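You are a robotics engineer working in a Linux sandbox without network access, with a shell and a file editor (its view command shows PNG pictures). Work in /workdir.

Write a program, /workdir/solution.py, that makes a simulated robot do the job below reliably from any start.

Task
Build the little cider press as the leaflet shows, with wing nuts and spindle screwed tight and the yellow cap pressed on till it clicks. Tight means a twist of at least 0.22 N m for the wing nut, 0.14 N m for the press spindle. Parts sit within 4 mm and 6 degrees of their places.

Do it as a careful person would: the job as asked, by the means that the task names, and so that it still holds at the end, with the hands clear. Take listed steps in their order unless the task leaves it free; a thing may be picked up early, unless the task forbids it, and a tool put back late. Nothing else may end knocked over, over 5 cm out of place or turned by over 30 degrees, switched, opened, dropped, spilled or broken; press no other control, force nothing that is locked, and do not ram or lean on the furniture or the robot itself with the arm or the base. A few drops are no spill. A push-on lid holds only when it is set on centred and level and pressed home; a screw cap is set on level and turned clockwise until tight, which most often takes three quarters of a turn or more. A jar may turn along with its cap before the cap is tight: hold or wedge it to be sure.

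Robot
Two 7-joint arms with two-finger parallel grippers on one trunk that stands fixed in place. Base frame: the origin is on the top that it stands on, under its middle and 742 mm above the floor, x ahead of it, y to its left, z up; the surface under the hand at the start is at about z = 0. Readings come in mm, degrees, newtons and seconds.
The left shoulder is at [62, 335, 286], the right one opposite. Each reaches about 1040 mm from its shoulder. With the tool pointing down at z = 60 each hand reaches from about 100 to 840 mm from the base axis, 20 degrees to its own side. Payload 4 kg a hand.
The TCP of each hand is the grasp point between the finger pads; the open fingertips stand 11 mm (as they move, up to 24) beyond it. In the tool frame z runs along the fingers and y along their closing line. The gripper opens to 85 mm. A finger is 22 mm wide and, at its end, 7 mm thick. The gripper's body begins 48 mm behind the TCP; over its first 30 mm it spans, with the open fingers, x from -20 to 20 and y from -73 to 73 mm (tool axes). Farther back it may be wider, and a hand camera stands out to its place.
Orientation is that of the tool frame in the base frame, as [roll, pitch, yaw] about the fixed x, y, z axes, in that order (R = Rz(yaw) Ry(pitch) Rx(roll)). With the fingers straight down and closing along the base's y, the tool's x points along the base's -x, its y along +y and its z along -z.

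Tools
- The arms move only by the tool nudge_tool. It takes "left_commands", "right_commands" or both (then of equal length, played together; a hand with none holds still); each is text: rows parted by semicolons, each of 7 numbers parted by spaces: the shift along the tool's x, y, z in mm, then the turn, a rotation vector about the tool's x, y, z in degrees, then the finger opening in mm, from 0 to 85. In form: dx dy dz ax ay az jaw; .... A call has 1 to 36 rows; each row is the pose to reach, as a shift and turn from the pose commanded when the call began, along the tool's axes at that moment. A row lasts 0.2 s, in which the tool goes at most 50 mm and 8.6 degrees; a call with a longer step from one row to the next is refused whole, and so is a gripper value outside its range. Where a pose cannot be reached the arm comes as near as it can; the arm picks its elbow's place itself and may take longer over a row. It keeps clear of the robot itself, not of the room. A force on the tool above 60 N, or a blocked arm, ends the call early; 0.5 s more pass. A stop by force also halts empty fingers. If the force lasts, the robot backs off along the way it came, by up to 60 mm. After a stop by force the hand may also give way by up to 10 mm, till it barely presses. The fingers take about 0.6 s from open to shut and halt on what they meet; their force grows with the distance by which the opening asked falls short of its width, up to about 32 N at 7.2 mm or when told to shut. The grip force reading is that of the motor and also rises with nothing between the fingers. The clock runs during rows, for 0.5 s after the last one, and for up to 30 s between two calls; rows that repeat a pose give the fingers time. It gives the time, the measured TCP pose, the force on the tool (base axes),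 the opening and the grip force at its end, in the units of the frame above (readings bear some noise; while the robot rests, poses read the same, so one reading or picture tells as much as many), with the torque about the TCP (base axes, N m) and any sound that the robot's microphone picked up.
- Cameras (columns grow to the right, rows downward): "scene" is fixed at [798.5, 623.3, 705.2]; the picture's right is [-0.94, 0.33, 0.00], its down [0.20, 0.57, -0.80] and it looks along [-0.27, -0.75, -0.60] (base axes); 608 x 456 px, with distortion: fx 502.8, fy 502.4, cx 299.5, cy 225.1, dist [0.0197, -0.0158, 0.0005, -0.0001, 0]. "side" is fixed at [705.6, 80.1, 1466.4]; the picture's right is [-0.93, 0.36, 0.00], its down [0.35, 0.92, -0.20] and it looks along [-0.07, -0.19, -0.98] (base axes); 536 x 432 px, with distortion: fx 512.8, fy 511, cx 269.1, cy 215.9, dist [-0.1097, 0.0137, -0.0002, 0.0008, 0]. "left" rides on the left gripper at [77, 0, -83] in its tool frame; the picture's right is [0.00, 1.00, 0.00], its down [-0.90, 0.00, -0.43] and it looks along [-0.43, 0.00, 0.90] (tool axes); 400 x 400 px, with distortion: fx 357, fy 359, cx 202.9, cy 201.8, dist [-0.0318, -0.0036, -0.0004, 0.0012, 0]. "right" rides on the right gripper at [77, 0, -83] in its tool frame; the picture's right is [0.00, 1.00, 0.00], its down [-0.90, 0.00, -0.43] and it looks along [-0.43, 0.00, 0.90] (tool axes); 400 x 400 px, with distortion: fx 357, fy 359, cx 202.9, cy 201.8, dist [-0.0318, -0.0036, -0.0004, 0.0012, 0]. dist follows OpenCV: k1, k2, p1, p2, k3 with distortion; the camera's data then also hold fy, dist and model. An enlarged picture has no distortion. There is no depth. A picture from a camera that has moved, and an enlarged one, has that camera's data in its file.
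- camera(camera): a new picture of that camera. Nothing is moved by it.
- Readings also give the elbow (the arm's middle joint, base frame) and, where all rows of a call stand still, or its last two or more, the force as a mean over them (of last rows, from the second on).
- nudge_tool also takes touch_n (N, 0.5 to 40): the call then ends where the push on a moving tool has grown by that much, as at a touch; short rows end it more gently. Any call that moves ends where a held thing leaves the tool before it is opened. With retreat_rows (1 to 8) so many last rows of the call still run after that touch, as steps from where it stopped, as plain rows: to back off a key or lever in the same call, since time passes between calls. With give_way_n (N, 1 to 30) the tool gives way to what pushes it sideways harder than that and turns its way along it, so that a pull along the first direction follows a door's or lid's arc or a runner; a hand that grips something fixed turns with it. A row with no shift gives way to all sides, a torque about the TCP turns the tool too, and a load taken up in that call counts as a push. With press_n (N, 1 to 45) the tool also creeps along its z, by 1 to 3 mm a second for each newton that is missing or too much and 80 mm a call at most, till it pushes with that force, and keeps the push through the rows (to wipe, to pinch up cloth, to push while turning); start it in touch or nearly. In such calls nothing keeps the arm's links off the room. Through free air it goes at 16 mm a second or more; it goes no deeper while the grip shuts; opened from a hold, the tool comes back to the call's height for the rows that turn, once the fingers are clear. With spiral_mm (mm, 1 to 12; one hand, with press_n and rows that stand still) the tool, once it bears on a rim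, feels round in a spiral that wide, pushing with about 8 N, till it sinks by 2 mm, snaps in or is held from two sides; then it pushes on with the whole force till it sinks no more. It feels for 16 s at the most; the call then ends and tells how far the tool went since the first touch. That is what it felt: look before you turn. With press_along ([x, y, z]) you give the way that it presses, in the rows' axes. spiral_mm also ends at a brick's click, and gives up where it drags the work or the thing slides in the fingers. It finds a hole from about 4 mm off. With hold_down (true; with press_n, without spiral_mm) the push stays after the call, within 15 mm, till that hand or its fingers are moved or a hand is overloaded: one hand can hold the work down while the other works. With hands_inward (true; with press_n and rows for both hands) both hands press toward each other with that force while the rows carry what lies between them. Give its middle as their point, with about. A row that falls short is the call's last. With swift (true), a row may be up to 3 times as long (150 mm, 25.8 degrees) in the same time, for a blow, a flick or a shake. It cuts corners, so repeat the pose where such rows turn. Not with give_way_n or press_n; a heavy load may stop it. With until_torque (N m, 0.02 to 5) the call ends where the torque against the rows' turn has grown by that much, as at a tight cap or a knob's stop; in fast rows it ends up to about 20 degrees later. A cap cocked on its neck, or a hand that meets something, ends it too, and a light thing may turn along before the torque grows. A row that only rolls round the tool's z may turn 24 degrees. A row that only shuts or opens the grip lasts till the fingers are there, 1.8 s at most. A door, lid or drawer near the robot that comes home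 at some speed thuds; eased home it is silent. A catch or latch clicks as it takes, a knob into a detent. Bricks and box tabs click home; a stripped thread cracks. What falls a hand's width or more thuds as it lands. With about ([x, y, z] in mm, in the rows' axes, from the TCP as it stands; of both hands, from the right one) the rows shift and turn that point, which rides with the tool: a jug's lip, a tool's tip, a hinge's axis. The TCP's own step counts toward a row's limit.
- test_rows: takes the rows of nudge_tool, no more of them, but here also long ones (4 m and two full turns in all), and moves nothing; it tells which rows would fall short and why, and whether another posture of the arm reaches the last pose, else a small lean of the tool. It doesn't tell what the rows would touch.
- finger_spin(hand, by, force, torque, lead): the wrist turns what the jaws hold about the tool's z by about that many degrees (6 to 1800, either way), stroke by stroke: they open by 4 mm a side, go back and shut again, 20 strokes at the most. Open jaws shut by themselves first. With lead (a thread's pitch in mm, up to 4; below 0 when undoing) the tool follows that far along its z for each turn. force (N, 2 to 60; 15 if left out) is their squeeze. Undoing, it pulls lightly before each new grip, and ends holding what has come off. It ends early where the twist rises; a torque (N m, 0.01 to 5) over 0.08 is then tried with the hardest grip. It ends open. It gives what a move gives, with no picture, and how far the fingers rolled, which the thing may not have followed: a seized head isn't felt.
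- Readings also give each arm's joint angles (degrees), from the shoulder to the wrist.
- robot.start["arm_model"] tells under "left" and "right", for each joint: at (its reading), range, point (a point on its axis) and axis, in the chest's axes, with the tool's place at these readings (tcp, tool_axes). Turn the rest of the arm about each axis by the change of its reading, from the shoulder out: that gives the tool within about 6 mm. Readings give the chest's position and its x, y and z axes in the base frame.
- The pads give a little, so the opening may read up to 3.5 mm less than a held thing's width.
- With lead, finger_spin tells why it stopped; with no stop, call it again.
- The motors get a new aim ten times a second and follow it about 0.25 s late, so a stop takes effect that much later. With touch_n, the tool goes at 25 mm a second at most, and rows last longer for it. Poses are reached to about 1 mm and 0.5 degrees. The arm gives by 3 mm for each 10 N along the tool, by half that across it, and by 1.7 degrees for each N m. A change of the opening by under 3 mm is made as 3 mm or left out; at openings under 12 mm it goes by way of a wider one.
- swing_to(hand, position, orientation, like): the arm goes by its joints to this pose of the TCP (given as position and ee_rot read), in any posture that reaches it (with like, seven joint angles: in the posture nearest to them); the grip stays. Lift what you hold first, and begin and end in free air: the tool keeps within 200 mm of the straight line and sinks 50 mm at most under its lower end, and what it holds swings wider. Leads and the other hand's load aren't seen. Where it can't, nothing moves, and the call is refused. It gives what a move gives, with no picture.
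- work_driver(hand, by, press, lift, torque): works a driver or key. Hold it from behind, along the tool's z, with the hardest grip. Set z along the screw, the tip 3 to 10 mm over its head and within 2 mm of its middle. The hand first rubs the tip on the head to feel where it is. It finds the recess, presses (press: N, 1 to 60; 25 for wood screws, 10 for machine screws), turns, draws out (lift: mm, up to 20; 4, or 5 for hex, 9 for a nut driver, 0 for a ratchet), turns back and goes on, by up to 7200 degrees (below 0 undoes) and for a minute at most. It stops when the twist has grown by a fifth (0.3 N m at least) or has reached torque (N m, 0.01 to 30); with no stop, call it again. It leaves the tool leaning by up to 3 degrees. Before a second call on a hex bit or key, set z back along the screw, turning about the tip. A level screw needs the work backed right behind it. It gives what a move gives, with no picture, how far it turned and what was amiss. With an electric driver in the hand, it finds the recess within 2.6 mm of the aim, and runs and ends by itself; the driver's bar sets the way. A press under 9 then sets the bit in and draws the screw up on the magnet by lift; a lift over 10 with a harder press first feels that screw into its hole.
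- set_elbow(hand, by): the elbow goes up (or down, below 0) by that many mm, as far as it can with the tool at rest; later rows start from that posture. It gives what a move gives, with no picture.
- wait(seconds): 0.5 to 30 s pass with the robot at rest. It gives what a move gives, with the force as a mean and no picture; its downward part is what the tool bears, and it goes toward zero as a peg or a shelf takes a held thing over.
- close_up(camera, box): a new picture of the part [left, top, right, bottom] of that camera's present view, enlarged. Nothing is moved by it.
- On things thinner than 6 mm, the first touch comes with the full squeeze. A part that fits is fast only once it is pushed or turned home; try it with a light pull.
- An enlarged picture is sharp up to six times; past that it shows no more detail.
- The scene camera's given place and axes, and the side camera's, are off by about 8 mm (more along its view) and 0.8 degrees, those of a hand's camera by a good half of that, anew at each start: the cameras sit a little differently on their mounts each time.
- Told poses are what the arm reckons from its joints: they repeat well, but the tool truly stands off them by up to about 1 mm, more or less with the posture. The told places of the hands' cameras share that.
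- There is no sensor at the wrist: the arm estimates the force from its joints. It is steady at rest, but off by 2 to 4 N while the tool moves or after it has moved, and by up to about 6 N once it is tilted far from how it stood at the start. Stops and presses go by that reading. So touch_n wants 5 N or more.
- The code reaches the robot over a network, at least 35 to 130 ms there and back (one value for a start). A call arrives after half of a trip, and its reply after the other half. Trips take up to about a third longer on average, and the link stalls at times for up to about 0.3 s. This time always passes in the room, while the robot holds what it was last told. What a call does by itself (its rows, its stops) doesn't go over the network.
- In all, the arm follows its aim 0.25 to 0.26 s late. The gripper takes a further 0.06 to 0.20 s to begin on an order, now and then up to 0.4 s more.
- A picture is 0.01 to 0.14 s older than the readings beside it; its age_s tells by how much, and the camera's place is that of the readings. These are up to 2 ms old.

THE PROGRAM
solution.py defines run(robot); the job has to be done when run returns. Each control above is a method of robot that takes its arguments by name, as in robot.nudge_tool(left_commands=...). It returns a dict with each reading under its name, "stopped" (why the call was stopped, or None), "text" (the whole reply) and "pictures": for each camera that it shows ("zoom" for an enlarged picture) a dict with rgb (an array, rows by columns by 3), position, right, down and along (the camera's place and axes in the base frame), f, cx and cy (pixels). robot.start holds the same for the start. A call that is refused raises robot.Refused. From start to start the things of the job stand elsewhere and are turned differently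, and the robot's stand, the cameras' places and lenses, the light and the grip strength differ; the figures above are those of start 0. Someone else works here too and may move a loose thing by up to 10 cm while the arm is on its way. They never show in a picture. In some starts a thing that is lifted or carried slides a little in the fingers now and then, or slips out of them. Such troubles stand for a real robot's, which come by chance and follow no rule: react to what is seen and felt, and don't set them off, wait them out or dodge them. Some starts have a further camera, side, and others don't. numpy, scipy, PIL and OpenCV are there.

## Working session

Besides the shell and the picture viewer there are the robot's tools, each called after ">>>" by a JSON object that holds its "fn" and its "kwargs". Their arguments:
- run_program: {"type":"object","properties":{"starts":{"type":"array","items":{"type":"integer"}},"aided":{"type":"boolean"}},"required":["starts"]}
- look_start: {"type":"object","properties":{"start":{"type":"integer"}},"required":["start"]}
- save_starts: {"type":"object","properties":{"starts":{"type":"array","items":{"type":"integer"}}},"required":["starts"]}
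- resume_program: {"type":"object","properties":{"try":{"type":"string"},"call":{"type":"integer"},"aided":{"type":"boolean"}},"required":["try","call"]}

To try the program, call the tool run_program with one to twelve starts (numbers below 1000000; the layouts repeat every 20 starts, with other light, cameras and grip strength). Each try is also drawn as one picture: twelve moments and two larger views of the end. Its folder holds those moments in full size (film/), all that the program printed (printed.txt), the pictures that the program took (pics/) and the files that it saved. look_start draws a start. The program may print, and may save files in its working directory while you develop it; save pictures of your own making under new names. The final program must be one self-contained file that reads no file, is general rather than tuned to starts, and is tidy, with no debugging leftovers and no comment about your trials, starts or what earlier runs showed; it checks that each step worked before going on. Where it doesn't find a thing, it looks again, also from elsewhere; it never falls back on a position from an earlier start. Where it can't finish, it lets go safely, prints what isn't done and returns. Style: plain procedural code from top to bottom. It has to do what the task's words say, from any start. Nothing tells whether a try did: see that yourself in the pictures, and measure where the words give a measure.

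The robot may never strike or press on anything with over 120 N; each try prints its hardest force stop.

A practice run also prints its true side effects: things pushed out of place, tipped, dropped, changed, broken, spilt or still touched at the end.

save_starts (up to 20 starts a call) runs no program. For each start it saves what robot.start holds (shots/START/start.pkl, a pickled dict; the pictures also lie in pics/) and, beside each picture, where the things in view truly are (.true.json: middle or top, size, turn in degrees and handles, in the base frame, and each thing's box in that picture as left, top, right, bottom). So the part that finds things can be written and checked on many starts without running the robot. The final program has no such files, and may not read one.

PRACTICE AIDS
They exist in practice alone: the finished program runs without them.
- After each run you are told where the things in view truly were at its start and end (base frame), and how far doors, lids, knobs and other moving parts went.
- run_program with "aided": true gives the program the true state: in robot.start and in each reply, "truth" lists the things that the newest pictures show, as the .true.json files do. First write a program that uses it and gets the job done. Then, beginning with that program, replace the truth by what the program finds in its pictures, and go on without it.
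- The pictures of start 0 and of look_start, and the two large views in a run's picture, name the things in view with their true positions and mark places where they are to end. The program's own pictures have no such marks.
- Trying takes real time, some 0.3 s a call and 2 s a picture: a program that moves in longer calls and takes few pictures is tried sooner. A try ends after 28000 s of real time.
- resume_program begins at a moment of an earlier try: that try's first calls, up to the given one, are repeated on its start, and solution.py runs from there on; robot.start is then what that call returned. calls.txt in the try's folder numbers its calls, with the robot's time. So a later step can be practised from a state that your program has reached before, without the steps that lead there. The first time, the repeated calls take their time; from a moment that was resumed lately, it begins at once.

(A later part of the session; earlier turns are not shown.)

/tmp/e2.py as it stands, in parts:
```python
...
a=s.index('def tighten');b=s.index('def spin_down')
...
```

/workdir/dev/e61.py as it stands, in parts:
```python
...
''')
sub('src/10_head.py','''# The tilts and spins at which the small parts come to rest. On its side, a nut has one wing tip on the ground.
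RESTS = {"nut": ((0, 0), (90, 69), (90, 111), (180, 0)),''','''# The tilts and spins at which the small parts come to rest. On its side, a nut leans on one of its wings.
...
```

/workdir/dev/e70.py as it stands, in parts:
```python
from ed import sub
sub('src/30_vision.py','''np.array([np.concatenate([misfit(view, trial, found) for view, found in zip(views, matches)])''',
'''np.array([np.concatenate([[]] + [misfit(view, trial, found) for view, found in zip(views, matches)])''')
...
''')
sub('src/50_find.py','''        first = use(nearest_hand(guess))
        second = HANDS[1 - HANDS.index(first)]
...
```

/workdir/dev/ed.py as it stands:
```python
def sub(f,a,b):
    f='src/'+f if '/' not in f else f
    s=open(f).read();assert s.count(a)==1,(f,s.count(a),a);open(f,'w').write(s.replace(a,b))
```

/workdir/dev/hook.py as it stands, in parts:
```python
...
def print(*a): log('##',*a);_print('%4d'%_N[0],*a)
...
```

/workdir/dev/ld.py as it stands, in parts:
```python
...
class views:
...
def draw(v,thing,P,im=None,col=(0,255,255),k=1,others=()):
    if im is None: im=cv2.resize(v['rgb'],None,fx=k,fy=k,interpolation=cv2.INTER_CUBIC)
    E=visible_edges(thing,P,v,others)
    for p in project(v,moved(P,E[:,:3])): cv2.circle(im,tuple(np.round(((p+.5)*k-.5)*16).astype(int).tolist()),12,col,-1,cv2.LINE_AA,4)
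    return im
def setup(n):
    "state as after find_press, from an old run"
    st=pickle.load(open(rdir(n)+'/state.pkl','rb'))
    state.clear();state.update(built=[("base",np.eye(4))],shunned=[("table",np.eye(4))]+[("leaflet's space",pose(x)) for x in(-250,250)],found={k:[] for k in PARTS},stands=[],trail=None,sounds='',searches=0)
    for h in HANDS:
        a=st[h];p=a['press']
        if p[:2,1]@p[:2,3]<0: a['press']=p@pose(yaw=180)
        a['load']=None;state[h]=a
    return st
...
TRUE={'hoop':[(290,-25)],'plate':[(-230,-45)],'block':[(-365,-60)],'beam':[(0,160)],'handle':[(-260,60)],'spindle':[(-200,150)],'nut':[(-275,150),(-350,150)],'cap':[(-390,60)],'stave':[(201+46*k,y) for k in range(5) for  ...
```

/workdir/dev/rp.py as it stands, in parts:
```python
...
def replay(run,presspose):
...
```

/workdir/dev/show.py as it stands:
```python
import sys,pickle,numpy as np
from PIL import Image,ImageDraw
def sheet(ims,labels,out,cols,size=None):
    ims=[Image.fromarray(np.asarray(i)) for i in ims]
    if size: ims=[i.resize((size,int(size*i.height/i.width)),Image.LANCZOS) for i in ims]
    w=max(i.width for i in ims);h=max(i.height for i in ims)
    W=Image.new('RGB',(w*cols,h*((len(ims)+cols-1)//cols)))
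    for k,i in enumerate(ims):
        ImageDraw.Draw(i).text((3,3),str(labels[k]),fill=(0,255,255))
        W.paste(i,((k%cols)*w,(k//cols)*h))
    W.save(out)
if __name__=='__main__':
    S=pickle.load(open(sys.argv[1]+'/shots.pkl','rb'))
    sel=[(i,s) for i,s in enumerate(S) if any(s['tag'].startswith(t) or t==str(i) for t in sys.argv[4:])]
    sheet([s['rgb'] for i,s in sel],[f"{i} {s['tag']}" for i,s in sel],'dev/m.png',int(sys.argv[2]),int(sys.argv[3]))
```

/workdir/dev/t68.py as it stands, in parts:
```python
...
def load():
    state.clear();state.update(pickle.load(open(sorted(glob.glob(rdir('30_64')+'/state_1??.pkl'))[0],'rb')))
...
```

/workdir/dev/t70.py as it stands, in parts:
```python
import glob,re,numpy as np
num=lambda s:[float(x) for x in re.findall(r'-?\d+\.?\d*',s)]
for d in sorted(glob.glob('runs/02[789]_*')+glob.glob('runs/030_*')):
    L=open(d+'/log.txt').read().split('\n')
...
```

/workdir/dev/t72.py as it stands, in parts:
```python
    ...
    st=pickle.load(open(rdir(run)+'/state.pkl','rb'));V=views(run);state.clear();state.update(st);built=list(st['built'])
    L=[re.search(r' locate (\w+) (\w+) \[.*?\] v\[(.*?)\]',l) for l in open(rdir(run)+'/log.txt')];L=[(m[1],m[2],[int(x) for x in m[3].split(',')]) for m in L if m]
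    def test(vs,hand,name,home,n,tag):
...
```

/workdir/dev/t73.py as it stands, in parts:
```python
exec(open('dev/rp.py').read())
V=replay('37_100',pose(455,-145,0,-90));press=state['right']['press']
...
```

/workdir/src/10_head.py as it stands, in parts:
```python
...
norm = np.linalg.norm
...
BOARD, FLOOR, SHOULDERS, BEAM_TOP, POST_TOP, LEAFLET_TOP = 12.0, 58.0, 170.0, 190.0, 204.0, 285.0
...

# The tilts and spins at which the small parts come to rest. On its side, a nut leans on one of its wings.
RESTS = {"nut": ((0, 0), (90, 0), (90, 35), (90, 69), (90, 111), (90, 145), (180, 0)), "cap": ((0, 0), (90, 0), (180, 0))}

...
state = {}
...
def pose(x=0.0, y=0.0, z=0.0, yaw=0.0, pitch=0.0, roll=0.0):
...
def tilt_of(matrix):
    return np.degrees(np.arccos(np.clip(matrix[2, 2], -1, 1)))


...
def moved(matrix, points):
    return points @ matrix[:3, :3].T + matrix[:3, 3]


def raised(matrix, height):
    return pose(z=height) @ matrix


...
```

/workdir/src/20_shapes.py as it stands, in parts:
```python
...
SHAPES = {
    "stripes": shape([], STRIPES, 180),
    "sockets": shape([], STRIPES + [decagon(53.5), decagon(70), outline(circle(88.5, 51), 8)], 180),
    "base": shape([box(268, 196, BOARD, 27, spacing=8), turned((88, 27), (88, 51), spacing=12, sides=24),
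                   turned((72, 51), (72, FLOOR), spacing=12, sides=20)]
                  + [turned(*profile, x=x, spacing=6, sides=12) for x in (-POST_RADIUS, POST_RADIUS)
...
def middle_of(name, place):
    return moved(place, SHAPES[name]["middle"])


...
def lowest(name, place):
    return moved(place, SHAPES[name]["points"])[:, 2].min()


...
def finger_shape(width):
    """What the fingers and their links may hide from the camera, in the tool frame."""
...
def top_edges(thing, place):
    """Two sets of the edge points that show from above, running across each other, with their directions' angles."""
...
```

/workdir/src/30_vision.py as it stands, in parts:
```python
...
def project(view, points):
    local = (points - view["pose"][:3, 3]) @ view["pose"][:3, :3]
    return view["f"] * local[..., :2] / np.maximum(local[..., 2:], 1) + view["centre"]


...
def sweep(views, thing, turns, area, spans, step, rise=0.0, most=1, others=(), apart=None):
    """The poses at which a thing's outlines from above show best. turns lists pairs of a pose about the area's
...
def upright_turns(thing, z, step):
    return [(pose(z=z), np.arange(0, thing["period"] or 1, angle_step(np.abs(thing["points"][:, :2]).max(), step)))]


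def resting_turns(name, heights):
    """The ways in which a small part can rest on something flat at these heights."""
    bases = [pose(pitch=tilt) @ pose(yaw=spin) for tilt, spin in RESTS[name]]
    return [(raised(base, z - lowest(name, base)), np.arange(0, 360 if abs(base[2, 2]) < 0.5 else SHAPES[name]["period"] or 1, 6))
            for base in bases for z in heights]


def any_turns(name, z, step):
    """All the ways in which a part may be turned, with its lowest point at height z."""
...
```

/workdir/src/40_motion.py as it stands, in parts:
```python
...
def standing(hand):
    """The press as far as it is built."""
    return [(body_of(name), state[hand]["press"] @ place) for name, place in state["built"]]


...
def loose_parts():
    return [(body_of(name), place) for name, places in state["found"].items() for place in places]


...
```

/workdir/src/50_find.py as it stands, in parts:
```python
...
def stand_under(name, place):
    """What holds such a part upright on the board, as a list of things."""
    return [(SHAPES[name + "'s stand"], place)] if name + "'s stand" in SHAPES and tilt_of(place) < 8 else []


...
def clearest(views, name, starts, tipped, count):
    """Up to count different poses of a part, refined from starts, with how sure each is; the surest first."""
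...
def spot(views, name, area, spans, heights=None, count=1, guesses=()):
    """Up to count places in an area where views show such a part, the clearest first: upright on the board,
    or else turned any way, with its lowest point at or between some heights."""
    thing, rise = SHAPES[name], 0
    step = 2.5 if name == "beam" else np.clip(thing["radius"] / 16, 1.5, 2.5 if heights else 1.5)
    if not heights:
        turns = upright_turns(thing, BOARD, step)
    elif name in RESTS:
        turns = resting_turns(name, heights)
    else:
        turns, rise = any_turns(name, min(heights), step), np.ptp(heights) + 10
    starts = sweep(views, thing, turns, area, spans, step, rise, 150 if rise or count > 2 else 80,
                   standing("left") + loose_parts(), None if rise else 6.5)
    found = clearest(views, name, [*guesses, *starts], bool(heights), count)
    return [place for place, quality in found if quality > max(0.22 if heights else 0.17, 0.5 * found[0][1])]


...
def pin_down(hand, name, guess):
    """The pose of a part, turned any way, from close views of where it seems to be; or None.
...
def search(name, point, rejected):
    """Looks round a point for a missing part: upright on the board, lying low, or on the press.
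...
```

```bash
cd /workdir && grep -n "def top_edges" -A26 src/20_shapes.py; cat > dev/t75.py <<'E'
exec(open('dev/ld.py').read())
st,VV=pickle.load(open('dev/s100.pkl','rb'));state.update(st);thing=SHAPES['stave']
M=lambda p:'%s tilt %.0f xz %.2f low %.1f'%(middle_of('stave',p).round(1),tilt_of(p),p[2,0],lowest('stave',p))
vs=[VV[n] for n in(384,387,390,393)]
_j=judged;J=[]
def judged(*a):
    r=_j(*a);J.append((a[2],r));return r
for area in (pose(430,-520),pose(415,-530),pose(425.2,-523.7),pose(426,-526.3)):
  J.clear();G=spot(vs,'stave',area,(140,140),[0,BOARD,27],2);print('spot',[M(g) for g in G],len(J))
  for k,(s,(p,q)) in enumerate(J[:150]):
    if norm(middle_of('stave',s)-[424.7,-524.8,27])<18: print('   ',k,M(s),'->',M(p),round(q,2))
  print('  best',[(M(p),round(q,2)) for s,(p,q) in sorted(J,key=lambda j:-j[1][1])[:2]])
E
timeout 500 python3 dev/t75.py
```

```text
206:def top_edges(thing, place):
207-    """Two sets of the edge points that show from above, running across each other, with their directions' angles."""
208-    edges, up = thing["edges"], place[2, :3]
209-    first, second = edges[:, 6:9] @ up, edges[:, 9:] @ up
210-    shown = np.where(is_sharp(edges), np.maximum(first, second) > 0.5, (first > 0) != (second > 0))
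211-    edges = edges[shown & (np.abs(edges[:, 3:6] @ up) < (0.8 if thing["solids"] else 0.9))]
212-    edges = edges[~hidden(edges[:, :3] + 0.5 * up, 1e5 * up, [(thing, np.eye(4))])]
213-    along = edges[:, 3:6] @ place[:2, :3].T
214-    angles = np.arctan2(along[:, 1], along[:, 0])
215-    lengthwise = np.cos(2 * angles - np.angle(np.exp(2j * angles).sum())) > 0
216-    rows = np.c_[moved(place, edges[:, :3]), np.degrees(angles)]
217-    groups = rows[lengthwise], rows[~lengthwise]
218-    return [group[np.linspace(0, len(group) - 1, min(len(group), 32)).astype(int)] for group in groups]
spot [] 178
    0 [ 427.5 -507.5   29.5] tilt 86 xz 0.38 low 15.0 -> [ 428.5 -507.7   29.5] tilt 84 xz 0.35 low 13.4 0.0
    5 [ 427.5 -507.5   27.7] tilt 82 xz 0.38 low 10.0 -> [ 428.1 -507.8   29.2] tilt 87 xz 0.36 low 15.7 0.0
    16 [ 427.5 -520.    22.3] tilt 82 xz -0.92 low 0.0 -> [ 427.5 -519.2   23.2] tilt 82 xz -0.93 low 1.1 0.0
    23 [ 430.  -520.    20.9] tilt 90 xz 0.92 low 5.0 -> [ 429.3 -519.8   22.2] tilt 89 xz 0.92 low 5.4 0.0
    36 [ 430.  -520.    25.9] tilt 90 xz 0.92 low 10.0 -> [ 428.9 -519.9   26.3] tilt 90 xz 0.92 low 10.2 0.0
    55 [ 427.5 -522.5   29.6] tilt 90 xz 0.71 low 15.0 -> [ 427.  -522.5   29. ] tilt 90 xz 0.73 low 13.9 0.0
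    70 [ 432.5 -520.    39.1] tilt 86 xz 0.92 low 20.0 -> [ 432.5 -519.9   36.4] tilt 88 xz 0.93 low 18.8 -0.0
    83 [ 427.5 -522.5   39.5] tilt 86 xz -0.38 low 25.0 -> [ 427.  -523.1   38.9] tilt 87 xz -0.45 low 24.1 0.0
    123 [ 417.5 -517.5   32.3] tilt 82 xz -0.92 low 10.0 -> [ 418.2 -517.6   31.9] tilt 81 xz -0.94 low 8.7 0.0
    134 [ 430.  -532.5   15.9] tilt 90 xz 0.92 low 0.0 -> [ 429.  -532.6   14.7] tilt 89 xz 0.92 low -2.4 0.0
    147 [ 420.  -522.5   35.9] tilt 90 xz -0.92 low 20.0 -> [ 420.3 -522.2   36.4] tilt 90 xz -0.92 low 20.4 0.0
  best [('[ 426.3 -525.2   46.9] tilt 85 xz 0.92 low 27.1', np.float64(0.18)), ('[ 558.7 -394.5   30. ] tilt 89 xz 0.20 low 20.7', np.float64(0.17))]
spot ['[ 426.  -519.4   25.6] tilt 89 xz -0.94 low 8.9'] 178
    0 [ 427.5 -507.5   26.2] tilt 90 xz -0.38 low 15.0 -> [ 427.9 -508.    28.5] tilt 92 xz -0.37 low 15.6 0.0
    2 [ 427.5 -507.5   27.7] tilt 82 xz -0.38 low 10.0 -> [ 427.5 -507.5   26.9] tilt 84 xz -0.43 low 10.1 0.0
    3 [ 430.  -517.5   19.1] tilt 86 xz 0.92 low 0.0 -> [ 429.5 -517.7   20.4] tilt 83 xz 0.91 low -1.3 0.0
    8 [ 427.5 -515.    22.9] tilt 86 xz -0.71 low 5.0 -> [ 427.3 -515.    23.6] tilt 87 xz -0.76 low 5.8 0.33
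    15 [ 430.  -520.    25.9] tilt 90 xz 0.92 low 10.0 -> [ 428.9 -519.9   26.3] tilt 90 xz 0.92 low 10.2 0.0
    30 [ 427.5 -522.5   29.6] tilt 90 xz 0.71 low 15.0 -> [ 427.  -522.5   29. ] tilt 90 xz 0.73 low 13.9 0.0
    40 [ 432.5 -520.    39.1] tilt 86 xz 0.92 low 20.0 -> [ 432.5 -519.9   36.4] tilt 88 xz 0.93 low 18.8 -0.0
    52 [ 427.5 -522.5   39.5] tilt 86 xz -0.38 low 25.0 -> [ 427.  -523.1   38.9] tilt 87 xz -0.45 low 24.1 0.0
    64 [ 430.  -527.5   24.1] tilt 86 xz 0.92 low 5.0 -> [ 428.9 -527.    24.3] tilt 88 xz 0.93 low 6.7 0.0
    89 [ 417.5 -517.5   32.3] tilt 82 xz -0.92 low 10.0 -> [ 418.2 -517.6   31.9] tilt 81 xz -0.94 low 8.7 0.0
    101 [ 430.  -532.5   15.9] tilt 90 xz 0.92 low 0.0 -> [ 429.  -532.6   14.7] tilt 89 xz 0.92 low -2.4 0.0
    106 [ 420.  -522.5   35.9] tilt 90 xz -0.92 low 20.0 -> [ 420.3 -522.2   36.4] tilt 90 xz -0.92 low 20.4 0.0
    110 [ 427.5 -532.5   41.2] tilt 70 xz -0.87 low 10.0 -> [ 427.  -532.8   40.1] tilt 69 xz -0.86 low 8.0 0.0
  best [('[ 426.  -519.4   25.6] tilt 89 xz -0.94 low 8.9', np.float64(0.35)), ('[ 427.3 -515.    23.6] tilt 87 xz -0.76 low 5.8', np.float64(0.33))]
spot ['[ 424.8 -524.8   26.8] tilt 90 xz 1.00 low 11.8'] 178
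    11 [ 430.2 -518.7   19.1] tilt 86 xz 0.92 low 0.0 -> [ 429.  -518.5   21.2] tilt 86 xz 0.91 low 1.7 0.0
    15 [ 430.2 -518.7   20.9] tilt 90 xz 0.92 low 5.0 -> [ 429.8 -518.1   21.2] tilt 90 xz 0.93 low 4.9 0.0
    27 [ 430.2 -518.7   25.9] tilt 90 xz 0.92 low 10.0 -> [ 429.1 -518.4   26.6] tilt 88 xz 0.92 low 8.9 0.16
    49 [ 432.7 -518.7   34.1] tilt 86 xz 0.92 low 15.0 -> [ 431.  -518.7   32.2] tilt 91 xz 0.93 low 15.8 0.0
    62 [ 432.7 -518.7   35.9] tilt 90 xz 0.92 low 20.0 -> [ 431.6 -518.6   33.3] tilt 92 xz 0.93 low 15.6 0.0
    87 [ 427.7 -523.7   36.2] tilt 90 xz 0.38 low 25.0 -> [ 426.9 -523.5   35.9] tilt 90 xz 0.41 low 24.1 0.0
    96 [ 420.2 -521.2   34.1] tilt 86 xz -0.92 low 15.0 -> [ 420.3 -521.    31.7] tilt 82 xz -0.92 low 9.6 0.0
    116 [ 425.2 -531.2   29.1] tilt 86 xz 0.92 low 10.0 -> [ 424.9 -529.5   28. ] tilt 90 xz 0.94 low 11.8 0.36
    120 [ 417.7 -516.2   32.3] tilt 82 xz -0.92 low 10.0 -> [ 419.3 -516.2   31.7] tilt 86 xz -0.94 low 12.4 0.0
    127 [ 420.2 -521.2   35.9] tilt 90 xz -0.92 low 20.0 -> [ 420.3 -521.    35.2] tilt 88 xz -0.94 low 17.7 0.0
    144 [ 417.7 -516.2   27.3] tilt 82 xz -0.92 low 5.0 -> [ 418.7 -516.7   27.3] tilt 81 xz -0.92 low 4.3 0.0
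  best [('[ 424.8 -524.8   26.8] tilt 90 xz 1.00 low 11.8', np.float64(0.6)), ('[ 424.7 -524.8   26.7] tilt 90 xz 1.00 low 11.9', np.float64(0.6))]
spot ['[ 424.7 -524.8   26.8] tilt 90 xz 1.00 low 11.9'] 178
    16 [ 428.5 -518.8   19.1] tilt 86 xz 0.92 low 0.0 -> [ 428.4 -518.6   21.1] tilt 86 xz 0.92 low 2.2 0.0
    33 [ 431.  -518.8   24.1] tilt 86 xz 0.92 low 5.0 -> [ 429.  -518.2   24. ] tilt 84 xz 0.92 low 2.9 0.0
    38 [ 431.  -518.8   25.9] tilt 90 xz 0.92 low 10.0 -> [ 429.8 -518.5   25.9] tilt 87 xz 0.92 low 7.5 0.0
    53 [ 431.  -518.8   30.9] tilt 90 xz 0.92 low 15.0 -> [ 430.  -519.5   27.8] tilt 90 xz 0.92 low 11.9 0.0
    72 [ 433.5 -518.8   35.9] tilt 90 xz 0.92 low 20.0 -> [ 433.4 -518.8   33.3] tilt 92 xz 0.92 low 16.0 -0.0
    78 [ 426.  -523.8   39.5] tilt 86 xz -0.38 low 25.0 -> [ 426.3 -523.5   38.2] tilt 85 xz -0.44 low 22.0 0.0
    89 [ 418.5 -516.3   32.3] tilt 82 xz -0.92 low 10.0 -> [ 419.6 -516.3   31.3] tilt 87 xz -0.94 low 13.1 0.0
    93 [ 423.5 -531.3   29.1] tilt 86 xz 0.92 low 10.0 -> [ 424.3 -529.4   26.9] tilt 89 xz 0.94 low 10.5 0.33
    114 [ 418.5 -516.3   27.3] tilt 82 xz -0.92 low 5.0 -> [ 419.3 -516.9   28. ] tilt 83 xz -0.92 low 6.0 0.0
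    129 [ 421.  -521.3   35.9] tilt 90 xz 0.92 low 20.0 -> [ 420.6 -521.4   35.3] tilt 90 xz 0.92 low 19.0 0.0
  best [('[ 424.7 -524.8   26.8] tilt 90 xz 1.00 low 11.9', np.float64(0.6)), ('[ 424.7 -524.8   26.7] tilt 90 xz 1.00 low 11.9', np.float64(0.6))]
```

```bash
cd /workdir && sed -n 1,62p src/20_shapes.py; cat > dev/t76.py <<'E'
exec(open('dev/ld.py').read())
st,VV=pickle.load(open('dev/s100.pkl','rb'));state.update(st);thing=SHAPES['stave']
for spin in (0,22.5,90):
    base=pose(pitch=90)@pose(yaw=spin)@pose(*-thing['middle']);base=raised(base,-lowest('stave',base))
    g=top_edges(thing,base);print(spin,[len(x) for x in g])
    for x in g:
        u,c=np.unique(x[:,1:3].round(1),axis=0,return_counts=True) if x is g[0] else np.unique(x[:,[0,2]].round(0),axis=0,return_counts=True);print('  ',list(zip(map(tuple,u.tolist()),c.tolist())))
p=pose(424.7,-524.7,27,0,90,0)@pose(*-thing['middle']);others=standing('left')+loose_parts();I=[]
for n in (384,387,390,393,405,408,411,447):
    v=VV[n];c=project(v,middle_of('stave',p));k=2 if n>400 else 3;im=draw(v,thing,p,k=k,others=others)
    I.append(cv2.resize(cv2.getRectSubPix(im,(640,640) if n>400 else (480,480),tuple(map(float,c*k))),(400,400)))
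cv2.imwrite('dev/m.png',np.vstack([np.hstack(I[:4]),np.hstack(I[4:])])[...,::-1])
E
timeout 500 python3 dev/t76.py
```

```text
# ---------------------------------------------------------------- shapes
# A shape has convex solids, and marks: edges drawn on faces that look up. Its origin is the middle
# of its underside. An edge point is a row of its place, its direction and its two faces' normals.
# A list of things holds pairs of shape and pose.

def line(a, b, spacing=3.0):
    a, b = np.array(a, float), np.array(b, float)
    count = max(1, round(norm(b - a) / spacing))
    return np.array([[*a + (b - a) * (k + 0.5) / count, *(b - a) / norm(b - a), 0, 0, 1, 0, 0, 0] for k in range(count)])


def outline(corners, spacing=3.0):
    return np.vstack([line(a, b, spacing) for a, b in zip(corners, np.roll(corners, -1, axis=0))])


def circle(radius, z, x=0.0, sides=None, start=0.0):
    sides = sides or int(np.clip(2 * radius, 24, 72))
    angles = np.radians(start + 360 * np.arange(sides) / sides)
    radius = radius * (1 + 3.3 / sides ** 2) if sides > 12 else radius
    return np.c_[x + radius * np.cos(angles), radius * np.sin(angles), np.full(sides, z)]


def oblong(length, width, z, x=0.0, y=0.0):
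    return np.array([[x + a * length / 2, y + b * width / 2, z] for a, b in ((1, 1), (-1, 1), (-1, -1), (1, -1))])


def solid(corners, spacing=3.0):
    corners = np.array(corners, float)
    hull = ConvexHull(corners)
    rows = []
    for face, neighbours in enumerate(hull.neighbors):
        for k, other in enumerate(neighbours):
            first, second = hull.equations[[face, other], :3]
            if other > face and first @ second < 0.99999:
                a, b = corners[np.delete(hull.simplices[face], k)]
                rows += [[*row[:6], *first, *second] for row in line(a, b, spacing)]
    return {"planes": np.unique(hull.equations.round(5), axis=0), "edges": np.array(rows), "corners": corners}


def box(length, width, low, high, x=0.0, y=0.0, spacing=3.0):
    return solid(np.r_[oblong(length, width, low, x, y), oblong(length, width, high, x, y)], spacing)


def turned(*profile, x=0.0, spacing=3.0, sides=None):
    """A round solid from pairs of radius and height."""
    sides = sides or int(np.clip(2 * profile[0][0], 24, 72))
    return solid(np.vstack([circle(radius, z, x, sides) for radius, z in profile]), spacing)


def shape(solids, marks=(), period=0):
    """period is the turn after which it looks the same, 0 for a round thing."""
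    edges = np.vstack([*marks] + [part["edges"] for part in solids])
    points = np.vstack([edges[:, :3]] + [part["corners"] for part in solids])
    middle = (points.min(axis=0) + points.max(axis=0)) / 2
    points = points[np.unique(np.floor(points / 2.5), axis=0, return_index=True)[1]]
    return {"solids": solids, "edges": edges, "points": points, "period": period,
            "height": 2 * middle[2], "middle": middle, "radius": norm(points - middle, axis=1).max()}


def wing(side):
    profile = (9, 3.2), (19.5, 8.2), (21.8, 20.7), (16, 22.7), (9, 11.7)
    return solid([[side * x, y, z] for x, z in profile for y in (-1.7, 1.7)], 2)
0 [32, 6]
   [((-6.0, 29.4), 15), ((-5.0, 29.4), 1), ((5.0, 29.4), 1), ((6.0, 29.4), 15)]
   [((-52.0, 29.0), 3), ((52.0, 29.0), 3)]
22.5 [32, 4]
   [((-11.2, 27.2), 15), ((-10.2, 27.5), 2), ((-0.1, 31.8), 15)]
   [((-52.0, 29.0), 1), ((-52.0, 30.0), 1), ((52.0, 29.0), 1), ((52.0, 30.0), 1)]
90 [32, 28]
   [((-14.7, 11.0), 1), ((-14.7, 12.0), 15), ((14.7, 11.0), 1), ((14.7, 12.0), 15)]
   [((-52.0, 10.0), 7), ((-50.0, 12.0), 7), ((50.0, 12.0), 7), ((52.0, 10.0), 7)]
```

View /workdir/dev/m.png

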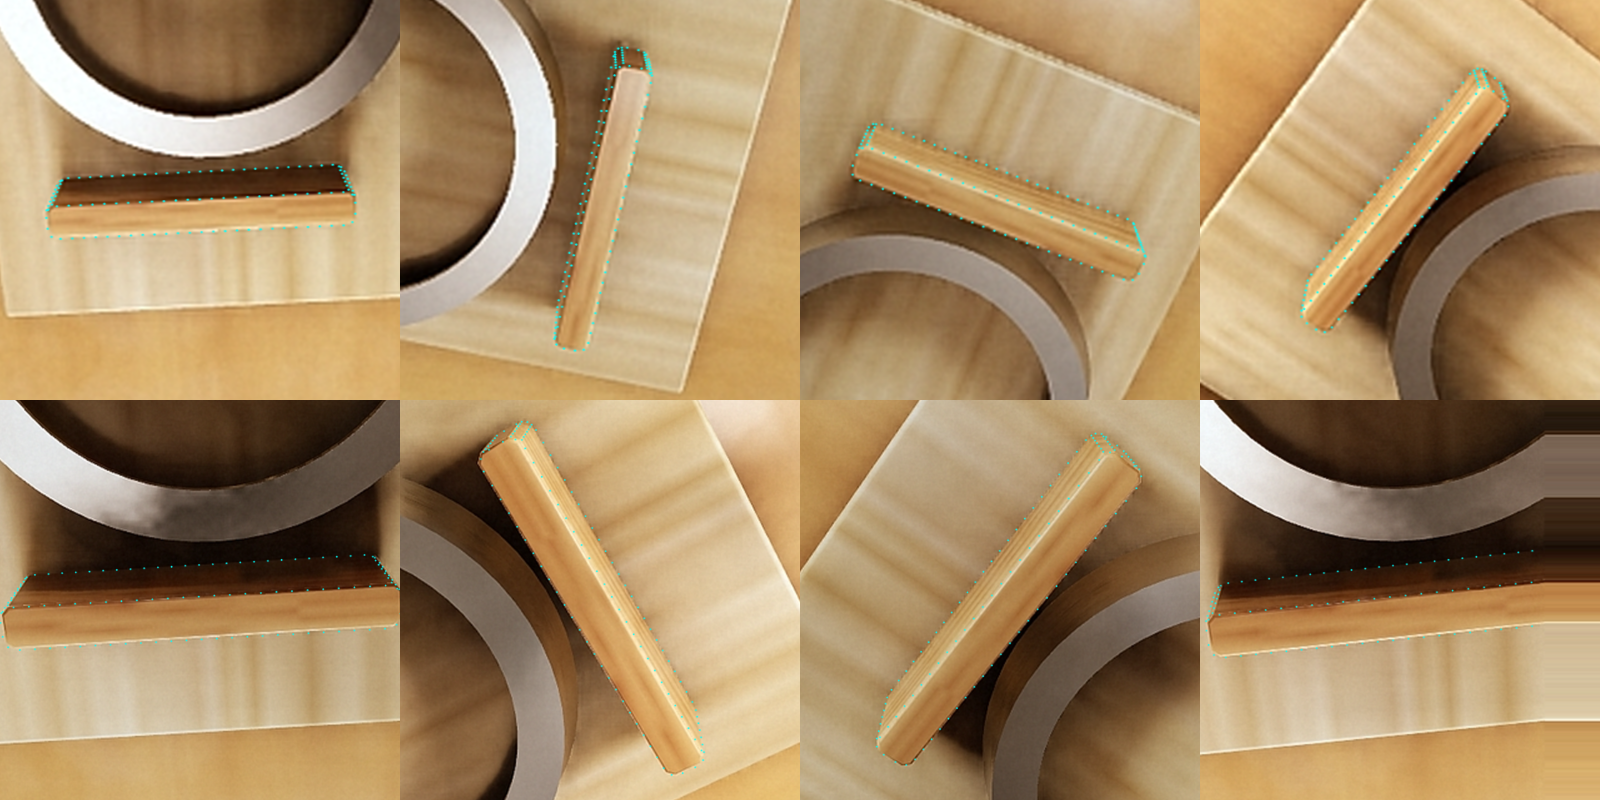

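```bash
cd /workdir && cat > dev/t77.py <<'E'
# collect lying-stave search cases from hook logs
exec(open('dev/ld.py').read())
import os
cases=[]
for d in sorted(glob.glob('runs/02[4789]_*')+glob.glob('runs/030_*')):
    L=open(d+'/log.txt').read().split('\n');st=None;sp=None
    for l in L:
        if '===== stave' in l: st=d+'/state_%s.pkl'%l.split()[0]
        m=re.search(r' spot stave v\[(.*?)\]',l)
        if m: sp=[int(x) for x in m[1].split(',') if x.strip()]
        m=re.search(r' pin_down stave \((.*)\) v\[(.*?)\]',l)
        if m and st and os.path.exists(st):
            num=[float(x) for x in re.findall(r'-?\d+\.?\d*',m[1])][-6:];P=pose(*num)
            if tilt_of(P)>25:
                V=views(os.path.basename(d).replace('_start','_'));S=pickle.load(open(st,'rb'));S.setdefault('searches',0)
                slim=lambda v:{k:x for k,x in v.items() if k not in('image','fingers') and not isinstance(k,tuple)}
                cases.append((d[5:],S,[slim(V[i]) for i in sp],[slim(V[int(i)]) for i in m[2].split(',')],P));print(d[5:],l.split()[0],'xz %.2f tilt %.0f low %.0f'%(P[2,0],tilt_of(P),lowest('stave',P)),l[-20:])
st,VV=pickle.load(open('dev/s100.pkl','rb'));slim=lambda v:dict({k:x for k,x in v.items() if k not in('image','fingers') and not isinstance(k,tuple)},width=85)
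cases.append(('037_100',st,[slim(VV[n]) for n in(384,387,390,393)],[slim(VV[n]) for n in(405,408,411)],pose(424.7,-524.7,27,0,90,0)@pose(*-SHAPES['stave']['middle'])))
pickle.dump(cases,open('dev/cases.pkl','wb'));print(len(cases))
E
timeout 550 python3 dev/t77.py
```

```text
028_start36 174 xz 0.01 tilt 90 low 13  best 0.75 raw 0.75 
028_start36 209 xz 0.03 tilt 90 low 12  best 0.66 raw 0.66 
028_start36 241 xz 0.07 tilt 90 low 12  best 0.65 raw 0.65 
028_start36 275 xz -0.05 tilt 90 low 12  best 0.67 raw 0.67 
028_start36 324 xz 0.04 tilt 90 low 12  best 0.69 raw 0.69 
028_start36 362 xz 0.06 tilt 90 low 12  best 0.66 raw 0.66 
029_start47 210 xz 0.12 tilt 77 low 12  0.78 raw 0.78 cpu 3
029_start47 252 xz 0.12 tilt 76 low 12  0.81 raw 0.81 cpu 3
029_start47 294 xz 0.12 tilt 77 low 13  0.74 raw 0.74 cpu 3
029_start47 336 xz 0.12 tilt 76 low 12  0.80 raw 0.80 cpu 3
029_start47 378 xz 0.12 tilt 77 low 13  0.75 raw 0.75 cpu 3
029_start47 420 xz 0.12 tilt 77 low 13  0.75 raw 0.75 cpu 3
029_start47 462 xz 0.12 tilt 76 low 13  best 0.78 raw 0.78 
029_start47 504 xz 0.13 tilt 76 low 13  0.74 raw 0.74 cpu 3
029_start47 546 xz 0.12 tilt 76 low 13  best 0.81 raw 0.81 
029_start47 588 xz 0.12 tilt 77 low 13  0.70 raw 0.70 cpu 3
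029_start47 630 xz 0.12 tilt 77 low 13  best 0.76 raw 0.76 
029_start47 672 xz 0.12 tilt 77 low 13  0.73 raw 0.73 cpu 3
029_start47 714 xz 0.12 tilt 76 low 12  best 0.80 raw 0.80 
029_start48 340 xz -1.00 tilt 90 low 34  best 0.74 raw 0.74 
029_start49 207 xz -0.00 tilt 90 low 58  0.75 raw 0.76 cpu 3
029_start49 253 xz 0.02 tilt 90 low 12  best 0.75 raw 0.75 
029_start51 261 xz 0.18 tilt 86 low 1  0.76 raw 0.76 cpu 3
029_start51 297 xz -0.04 tilt 90 low 12  0.63 raw 0.63 cpu 3
029_start52 318 xz -1.00 tilt 90 low 15  0.68 raw 0.68 cpu 3
029_start52 365 xz -1.00 tilt 90 low 12  0.69 raw 0.72 cpu 3
029_start53 335 xz 0.03 tilt 75 low 33  0.88 raw 0.88 cpu 3
029_start53 372 xz -0.03 tilt 90 low 12  0.70 raw 0.70 cpu 3
030_start54 265 xz 0.26 tilt 66 low -0  best 0.76 raw 0.76 
030_start60 191 xz -1.00 tilt 90 low 34  0.82 raw 0.82 cpu 3
030_start60 229 xz -1.00 tilt 90 low 12  best 0.75 raw 0.75 
32
```

```bash
cd /workdir && rm -rf old/src_var && cp -r src old/src_var && PYTHONPATH=dev python3 - <<'E'
from ed import sub
f='src/50_find.py'
sub(f,'''    thing, rise = SHAPES[name], 0
    step = 2.5 if name == "beam" else np.clip(thing["radius"] / 16, 1.5, 2.5 if heights else 1.5)
    if not heights:
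        turns = upright_turns(thing, BOARD, step)
    elif name in RESTS:
        turns = resting_turns(name, heights)
    else:
        turns, rise = any_turns(name, min(heights), step), np.ptp(heights) + 10
    starts = sweep(views, thing, turns, area, spans, step, rise, 150 if rise or count > 2 else 80,
                   standing("left") + loose_parts(), None if rise else 6.5)
    found = clearest(views, name, [*guesses, *starts], bool(heights), count)
''','''    thing, others, starts = SHAPES[name], standing("left") + loose_parts(), list(guesses)
    step = 2.5 if name == "beam" else np.clip(thing["radius"] / 16, 1.5, 2.5 if heights else 1.5)
    if not heights or name in RESTS:
        turns = resting_turns(name, heights) if heights else upright_turns(thing, BOARD, step)
        starts += sweep(views, thing, turns, area, spans, step, 0, 150 if count > 2 else 80, others, 6.5)
    if heights and name not in ("nut", "cap"):
        turns = any_turns(name, min(heights), step)
        starts += sweep(views, thing, turns, area, spans, step, np.ptp(heights) + 10, 150, others)
    found = clearest(views, name, starts, bool(heights), count)
''')
sub('src/30_vision.py','''    """The ways in which a small part can rest on something flat at these heights."""
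    bases = [pose(pitch=tilt) @ pose(yaw=spin) for tilt, spin in RESTS[name]]
    return [(raised(base, z - lowest(name, base)), np.arange(0, 360 if abs(base[2, 2]) < 0.5 else SHAPES[name]["period"] or 1, 6))
            for base in bases for z in heights]''','''    """The ways in which a part can rest on something flat at these heights."""
    thing, step = SHAPES[name], 3 if name == "stave" else 6
    bases = [pose(pitch=tilt) @ pose(yaw=spin) for tilt, spin in RESTS[name]]
    return [(raised(base, z - lowest(name, base)), np.arange(0, 360 if abs(base[2, 2]) < 0.5 else thing["period"] or 1, step))
            for base in bases for z in heights]''')
sub('src/10_head.py','''# The tilts and spins at which the small parts come to rest. On its side, a nut leans on one of its wings.
RESTS = {"nut": ((0, 0), (90, 0), (90, 35), (90, 69), (90, 111), (90, 145), (180, 0)), "cap": ((0, 0), (90, 0), (180, 0))}''','''# The tilts and spins at which the smaller parts come to rest. On its side, a nut leans on one of its wings.
RESTS = {"nut": ((0, 0), (90, 0), (90, 35), (90, 69), (90, 111), (90, 145), (180, 0)), "cap": ((0, 0), (90, 0), (180, 0)),
         "stave": ((90, 0), (90, 90))}''')
E
grep -n "RESTS" src/*.py; cat > dev/t78.py <<'E'
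import sys,glob,pickle,numpy as np,time
exec('\n'.join(open(f).read() for f in sorted(glob.glob(sys.argv[1]+'/*.py'))))
C=pickle.load(open('dev/cases.pkl','rb'));rng=np.random.default_rng(1)
def full(v): return dict(v,image=60*np.log(cv2.GaussianBlur(v['rgb'].astype(np.float32),(0,0),.8)+40),fingers=[(finger_shape(v['width']),v['tool'])],slant=1.1)
for k in map(int,sys.argv[3:]):
    tag,S,vs,near,P=C[k];state.clear();state.update(S);vs=[full(v) for v in vs];near=[full(v) for v in near];m=middle_of('stave',P);out=[];t=time.time()
    look_around=lambda *a:near
    for _ in range(int(sys.argv[2])):
        G=spot(vs,'stave',pose(*(m[:2]+rng.uniform(-25,25,2))),(140,140),[0,BOARD,27],2)
        d=[norm(middle_of('stave',g)-m) for g in G];r='miss'
        if d and min(d)<20:
            p=pin_down('right','stave',G[int(np.argmin(d))]);r='rej' if p is None else 'ok' if norm(middle_of('stave',p)-m)<2.5 else 'off%.0f'%norm(middle_of('stave',p)-m)
            r+='#%d'%np.argmin(d)
        out.append(r)
    print(k,tag,'xz %.2f low %.0f'%(P[2,0],lowest('stave',P)),out,'%.0fs'%((time.time()-t)/len(out)),flush=True)
E
(timeout 570 python3 dev/t78.py old/src_036 4 31 19 24 25 29 30 > /tmp/a.txt 2>&1 &); timeout 570 python3 dev/t78.py src 4 31 19 24 25 29 30; echo OLD; cat /tmp/a.txt
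```

```text
src/10_head.py:62:RESTS = {"nut": ((0, 0), (90, 0), (90, 35), (90, 69), (90, 111), (90, 145), (180, 0)), "cap": ((0, 0), (90, 0), (180, 0)),
src/30_vision.py:202:    bases = [pose(pitch=tilt) @ pose(yaw=spin) for tilt, spin in RESTS[name]]
src/50_find.py:158:    if not heights or name in RESTS:
31 037_100 xz -1.00 low 12 ['ok#0', 'ok#0', 'ok#0', 'ok#0'] 19s
19 029_start48 xz -1.00 low 34 ['ok#0', 'ok#0', 'ok#0', 'ok#0'] 21s
24 029_start52 xz -1.00 low 15 ['ok#0', 'ok#0', 'ok#0', 'ok#0'] 22s
25 029_start52 xz -1.00 low 12 ['ok#0', 'ok#0', 'ok#0', 'ok#0'] 24s
29 030_start60 xz -1.00 low 34 ['ok#0', 'ok#0', 'ok#0', 'ok#0'] 23s
30 030_start60 xz -1.00 low 12 ['ok#0', 'ok#0', 'ok#0', 'ok#0'] 21s
OLD
31 037_100 xz -1.00 low 12 ['rej#0', 'rej#0', 'rej#0', 'rej#0'] 16s
19 029_start48 xz -1.00 low 34 ['ok#0', 'ok#0', 'ok#0', 'ok#0'] 16s
24 029_start52 xz -1.00 low 15 ['ok#0', 'ok#0', 'ok#0', 'ok#0'] 17s
25 029_start52 xz -1.00 low 12 ['ok#0', 'ok#0', 'ok#0', 'ok#0'] 18s
29 030_start60 xz -1.00 low 34 ['ok#0', 'ok#0', 'ok#0', 'ok#0'] 19s
30 030_start60 xz -1.00 low 12 ['ok#0', 'ok#0', 'ok#0', 'ok#0'] 17s
```

```bash
cd /workdir && cat > dev/t79.py <<'E'
# rejected stave candidates from hook logs: does the present source accept them?
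exec(open('dev/ld.py').read())
import os
_c=clearest;Q=[]
def clearest(*a):
    r=_c(*a);Q.append(r[0]);return r
n=0
for d in sorted(glob.glob('runs/02[89]_*')+glob.glob('runs/030_*')):
    st=None
    for l in open(d+'/log.txt'):
        if '===== stave' in l: st=d+'/state_%s.pkl'%l.split()[0]
        m=re.search(r' pin_down stave None v\[(.*?)\] best (\S+)',l)
        if m and st and os.path.exists(st) and m[1]:
            V=views(os.path.basename(d).replace('_start','_'));state.clear();state.update(pickle.load(open(st,'rb')));vs=[V[int(i)] for i in m[1].split(',')]
            A=np.zeros((3,3));b=np.zeros(3)
            for v in vs:
                r=v['pose'][:3,:3]@np.r_[(200-v['centre'])/v['f'],1];r/=norm(r);N=np.eye(3)-np.outer(r,r);A+=N;b+=N@v['pose'][:3,3]
            c=np.linalg.solve(A,b);look_around=lambda *a:vs
            p=pin_down('right','stave',pose(*c,0,90,90)@pose(*-SHAPES['stave']['middle']))
            print(d[5:],l.split()[0],'was',m[2],'now %.2f'%Q[-1][1],'ACCEPT' if p is not None else '',c.round(),flush=True)
exec(open('dev/rp.py').read().split('\n',2)[2])
clearest0=clearest
V=replay('37_100',pose(455,-145,0,-90));state.update(pickle.load(open('dev/s100.pkl','rb'))[0])
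for ns in ((396,399,402),(468,471,474),(477,480,483),(514,517,520)):
    vs=[V(k,'right') for k in ns];A=np.zeros((3,3));b=np.zeros(3)
    for v in vs:
        r=v['pose'][:3,:3]@np.r_[(200-v['centre'])/v['f'],1];r/=norm(r);N=np.eye(3)-np.outer(r,r);A+=N;b+=N@v['pose'][:3,3]
    c=np.linalg.solve(A,b);look_around=lambda *a:vs
    p=pin_down('right','stave',pose(*c,0,90,90)@pose(*-SHAPES['stave']['middle']));print('100',ns,'now %.2f'%Q[-1][1],'ACCEPT' if p is not None else '',c.round(),flush=True)
E
(timeout 540 python3 dev/t79.py > /tmp/a.txt 2>&1 &); timeout 540 python3 dev/t78.py src 1 0 2 4 6 12 20 21 22 23 26 27 28; sleep 5; cat /tmp/a.txt
```

```text
0 028_start36 xz 0.01 low 13 ['ok#0'] 24s
2 028_start36 xz 0.07 low 12 ['ok#0'] 26s
4 028_start36 xz 0.04 low 12 ['ok#0'] 24s
6 029_start47 xz 0.12 low 12 ['ok#0'] 24s
12 029_start47 xz 0.12 low 13 ['ok#0'] 24s
20 029_start49 xz -0.00 low 58 ['miss'] 21s
21 029_start49 xz 0.02 low 12 ['ok#0'] 23s
22 029_start51 xz 0.18 low 1 ['ok#0'] 23s
23 029_start51 xz -0.04 low 12 ['ok#0'] 22s
26 029_start53 xz 0.03 low 33 ['ok#0'] 22s
27 029_start53 xz -0.03 low 12 ['ok#0'] 22s
28 030_start54 xz 0.26 low -0 ['ok#0'] 22s
028_start36 165 was 0.24 now -0.00  [ 376. -235.   64.]
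029_start47 201 was 0.30 now -0.00  [ 615. -416.   64.]
029_start47 243 was -0.00 now -0.00  [ 569. -496.   64.]
029_start47 285 was -0.00 now -0.00  [ 569. -496.   64.]
029_start47 327 was -0.00 now -0.00  [ 569. -496.   64.]
029_start47 369 was -0.00 now -0.00  [ 569. -496.   64.]
029_start47 411 was -0.00 now -0.00  [ 569. -496.   64.]
029_start47 453 was -0.00 now -0.00  [ 569. -496.   64.]
029_start47 495 was -0.00 now -0.00  [ 569. -496.   64.]
029_start47 537 was -0.00 now -0.00  [ 569. -495.   63.]
029_start47 579 was 0.00 now -0.00  [ 561. -495.   64.]
029_start47 621 was 0.25 now -0.00  [ 610. -459.   64.]
029_start47 663 was -0.00 now -0.00  [ 569. -496.   64.]
029_start47 705 was 0.00 now -0.00  [ 561. -496.   64.]
029_start49 187 was -0.00 now -0.00  [591.  19.  62.]
029_start49 198 was 0.17 now -0.00  [408.  11.  23.]
029_start49 244 was -0.00 now -0.00  [446. 283.  63.]
029_start52 181 was -0.00 now -0.00  [587.  14.  64.]
029_start52 190 was 0.00 now 0.00  [609. -70.  38.]
029_start52 267 was 0.37 now -0.00  [ 626. -459.   64.]
029_start52 276 was 0.31 now -0.00  [ 616. -459.   62.]
029_start52 285 was 0.00 now -0.00  [ 556. -473.   80.]
030_start54 256 was 0.27 now -0.00  [ 569. -453.   63.]
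030_start60 182 was 0.34 now -0.00  [ 617. -458.   64.]
right True [ 456.3  -144.82    0.    -89.88    0.      0.  ]
left True [ 454.74 -144.79    0.    -90.21    0.      0.  ]
100 (396, 399, 402) now -0.00  [ 547. -401.   64.]
100 (468, 471, 474) now -0.00  [ 559. -460.   28.]
100 (477, 480, 483) now -0.00  [ 559. -393.   29.]
100 (514, 517, 520) now 0.00  [ 376. -227.   41.]
```

```bash
cd /workdir && cat > dev/t80.py <<'E'
# false stave candidates in the fruitless searches of clean runs
import sys
exec(open('dev/rp.py').read())
exec('\n'.join(open(f).read() for f in sorted(glob.glob(sys.argv[1]+'/*.py'))))
_c=clearest;Q=[]
def clearest(*a):
    r=_c(*a);Q.append(r);return r
def centre(vs):
    A=np.zeros((3,3));b=np.zeros(3)
    for v in vs:
        r=v['pose'][:3,:3]@np.r_[(200-v['centre'])/v['f'],1];r/=norm(r);N=np.eye(3)-np.outer(r,r);A+=N;b+=N@v['pose'][:3,3]
    return np.linalg.solve(A,b)
for run,groups in (('35_79',[(601,604,607,610),(613,616,619,622),(625,628,631,638),(655,658,661,664),(401,404,407,410),(431,434,437,440),(366,369,372,375)]),('37_100',[(456,459,462,465),(486,489,492,495),(498,501,504,511)])):
    V=replay(run,pose(455,-145,0,-90));press=state['right']['press']
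    for n,ps in TRUE.items():
        for p in ps:
            pl=press@pose(*p,BOARD,90*(n=='stave'))
            if n!='stave': state['found'][n].append(pl)
            state['stands']+=stand_under(n,pl)
    state['built']+=[('stave',pose(yaw=y)@pose(60,0,38,90)) for y in range(0,360,36)]
    for ns in groups:
        vs=[V(k,'right') for k in ns];c=centre(vs);spot(vs,'stave',pose(*c[:2]),(140,140),[0,BOARD,27],2)
        print(run,ns[0],[(round(float(q),2),middle_of('stave',p).round().tolist(),round(float(p[2,0]),1)) for p,q in Q[-1]],flush=True)
if sys.argv[1]=='src':
    tag,S,vs,near,P=pickle.load(open('dev/cases.pkl','rb'))[20];state.clear();state.update(S);t=time.time()
    vs=[dict(v,image=60*np.log(cv2.GaussianBlur(v['rgb'].astype(np.float32),(0,0),.8)+40),fingers=[(finger_shape(v['width']),v['tool'])],slant=1.1) for v in vs]
    tops={round(moved(place,part["corners"])[:,2].max()) for thing,place in standing('left') for part in thing["solids"]}
    G=spot(vs,'stave',state['left']['press'],(135,100),[t for t in tops if t>30],2);print('on press',[round(norm(middle_of('stave',g)-middle_of('stave',P)),1) for g in G],round(time.time()-t),'s')
E
(timeout 540 python3 dev/t80.py old/src_036 > /tmp/a.txt 2>&1 &); timeout 540 python3 dev/t80.py src; echo OLD; cat /tmp/a.txt
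```

```text
right True [ 456.28 -145.53    0.    -90.06    0.      0.  ]
left True [ 455.08 -143.89    0.    -89.99    0.      0.  ]
35_79 601 [(0.29, [370.0, -332.0, 32.0], 0.5), (0.27, [245.0, -194.0, 5.0], 0.1)]
35_79 613 [(0.4, [526.0, 46.0, 20.0], 0.2), (0.3, [768.0, -66.0, 3.0], -0.0)]
35_79 625 [(0.33, [67.0, -269.0, 32.0], 0.1), (0.25, [66.0, -273.0, 6.0], 0.1)]
35_79 655 [(0.46, [414.0, -23.0, 37.0], 0.1), (0.41, [511.0, 10.0, 18.0], -0.2)]
35_79 401 [(0.46, [541.0, -228.0, 36.0], 0.1), (0.33, [559.0, -393.0, 29.0], -0.1)]
35_79 431 [(0.29, [565.0, -388.0, 36.0], 0.1), (0.27, [765.0, -457.0, 3.0], 0.0)]
35_79 366 [(0.28, [247.0, -194.0, 4.0], 0.1), (0.27, [368.0, -333.0, 21.0], -0.4)]
right True [ 456.3  -144.82    0.    -89.88    0.      0.  ]
left True [ 454.74 -144.79    0.    -90.21    0.      0.  ]
37_100 456 [(0.29, [559.0, -460.0, 29.0], 0.1), (0.26, [566.0, -284.0, 18.0], 0.0)]
37_100 486 [(0.34, [766.0, -581.0, 8.0], -0.2), (0.2, [477.0, -444.0, 26.0], 0.4)]
37_100 498 [(0.39, [376.0, -226.0, 43.0], -0.2), (0.26, [425.0, -435.0, 18.0], 0.1)]
on press [np.float64(2.0)] 49 s
OLD
right True [ 456.28 -145.53    0.    -90.06    0.      0.  ]
left True [ 455.08 -143.89    0.    -89.99    0.      0.  ]
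35_79 601 [(0.22, [542.0, -60.0, 56.0], -0.5), (0.15, [297.0, -147.0, 23.0], -0.7)]
35_79 613 [(0.0, [619.0, -65.0, 21.0], -0.0), (0.0, [616.0, -220.0, 29.0], 0.2)]
35_79 625 [(0.18, [386.0, -11.0, 77.0], -0.4), (0.16, [308.0, -54.0, 74.0], -0.6)]
35_79 655 [(0.45, [414.0, -23.0, 37.0], 0.1), (0.38, [511.0, 11.0, 17.0], -0.1)]
35_79 401 [(0.46, [541.0, -228.0, 36.0], 0.1), (0.33, [559.0, -393.0, 29.0], -0.1)]
35_79 431 [(0.25, [565.0, -393.0, 36.0], 0.0), (0.23, [482.0, -429.0, 29.0], -0.7)]
35_79 366 [(0.22, [543.0, -62.0, 56.0], -0.5), (0.16, [295.0, -147.0, 28.0], 0.0)]
right True [ 456.3  -144.82    0.    -89.88    0.      0.  ]
left True [ 454.74 -144.79    0.    -90.21    0.      0.  ]
37_100 456 [(0.29, [559.0, -460.0, 29.0], 0.1), (0.25, [559.0, -392.0, 29.0], 0.1)]
37_100 486 [(0.2, [477.0, -444.0, 26.0], 0.4), (0.0, [627.0, -487.0, 29.0], 0.0)]
37_100 498 [(0.39, [376.0, -227.0, 44.0], -0.0), (0.25, [120.0, -262.0, 84.0], -0.2)]
```

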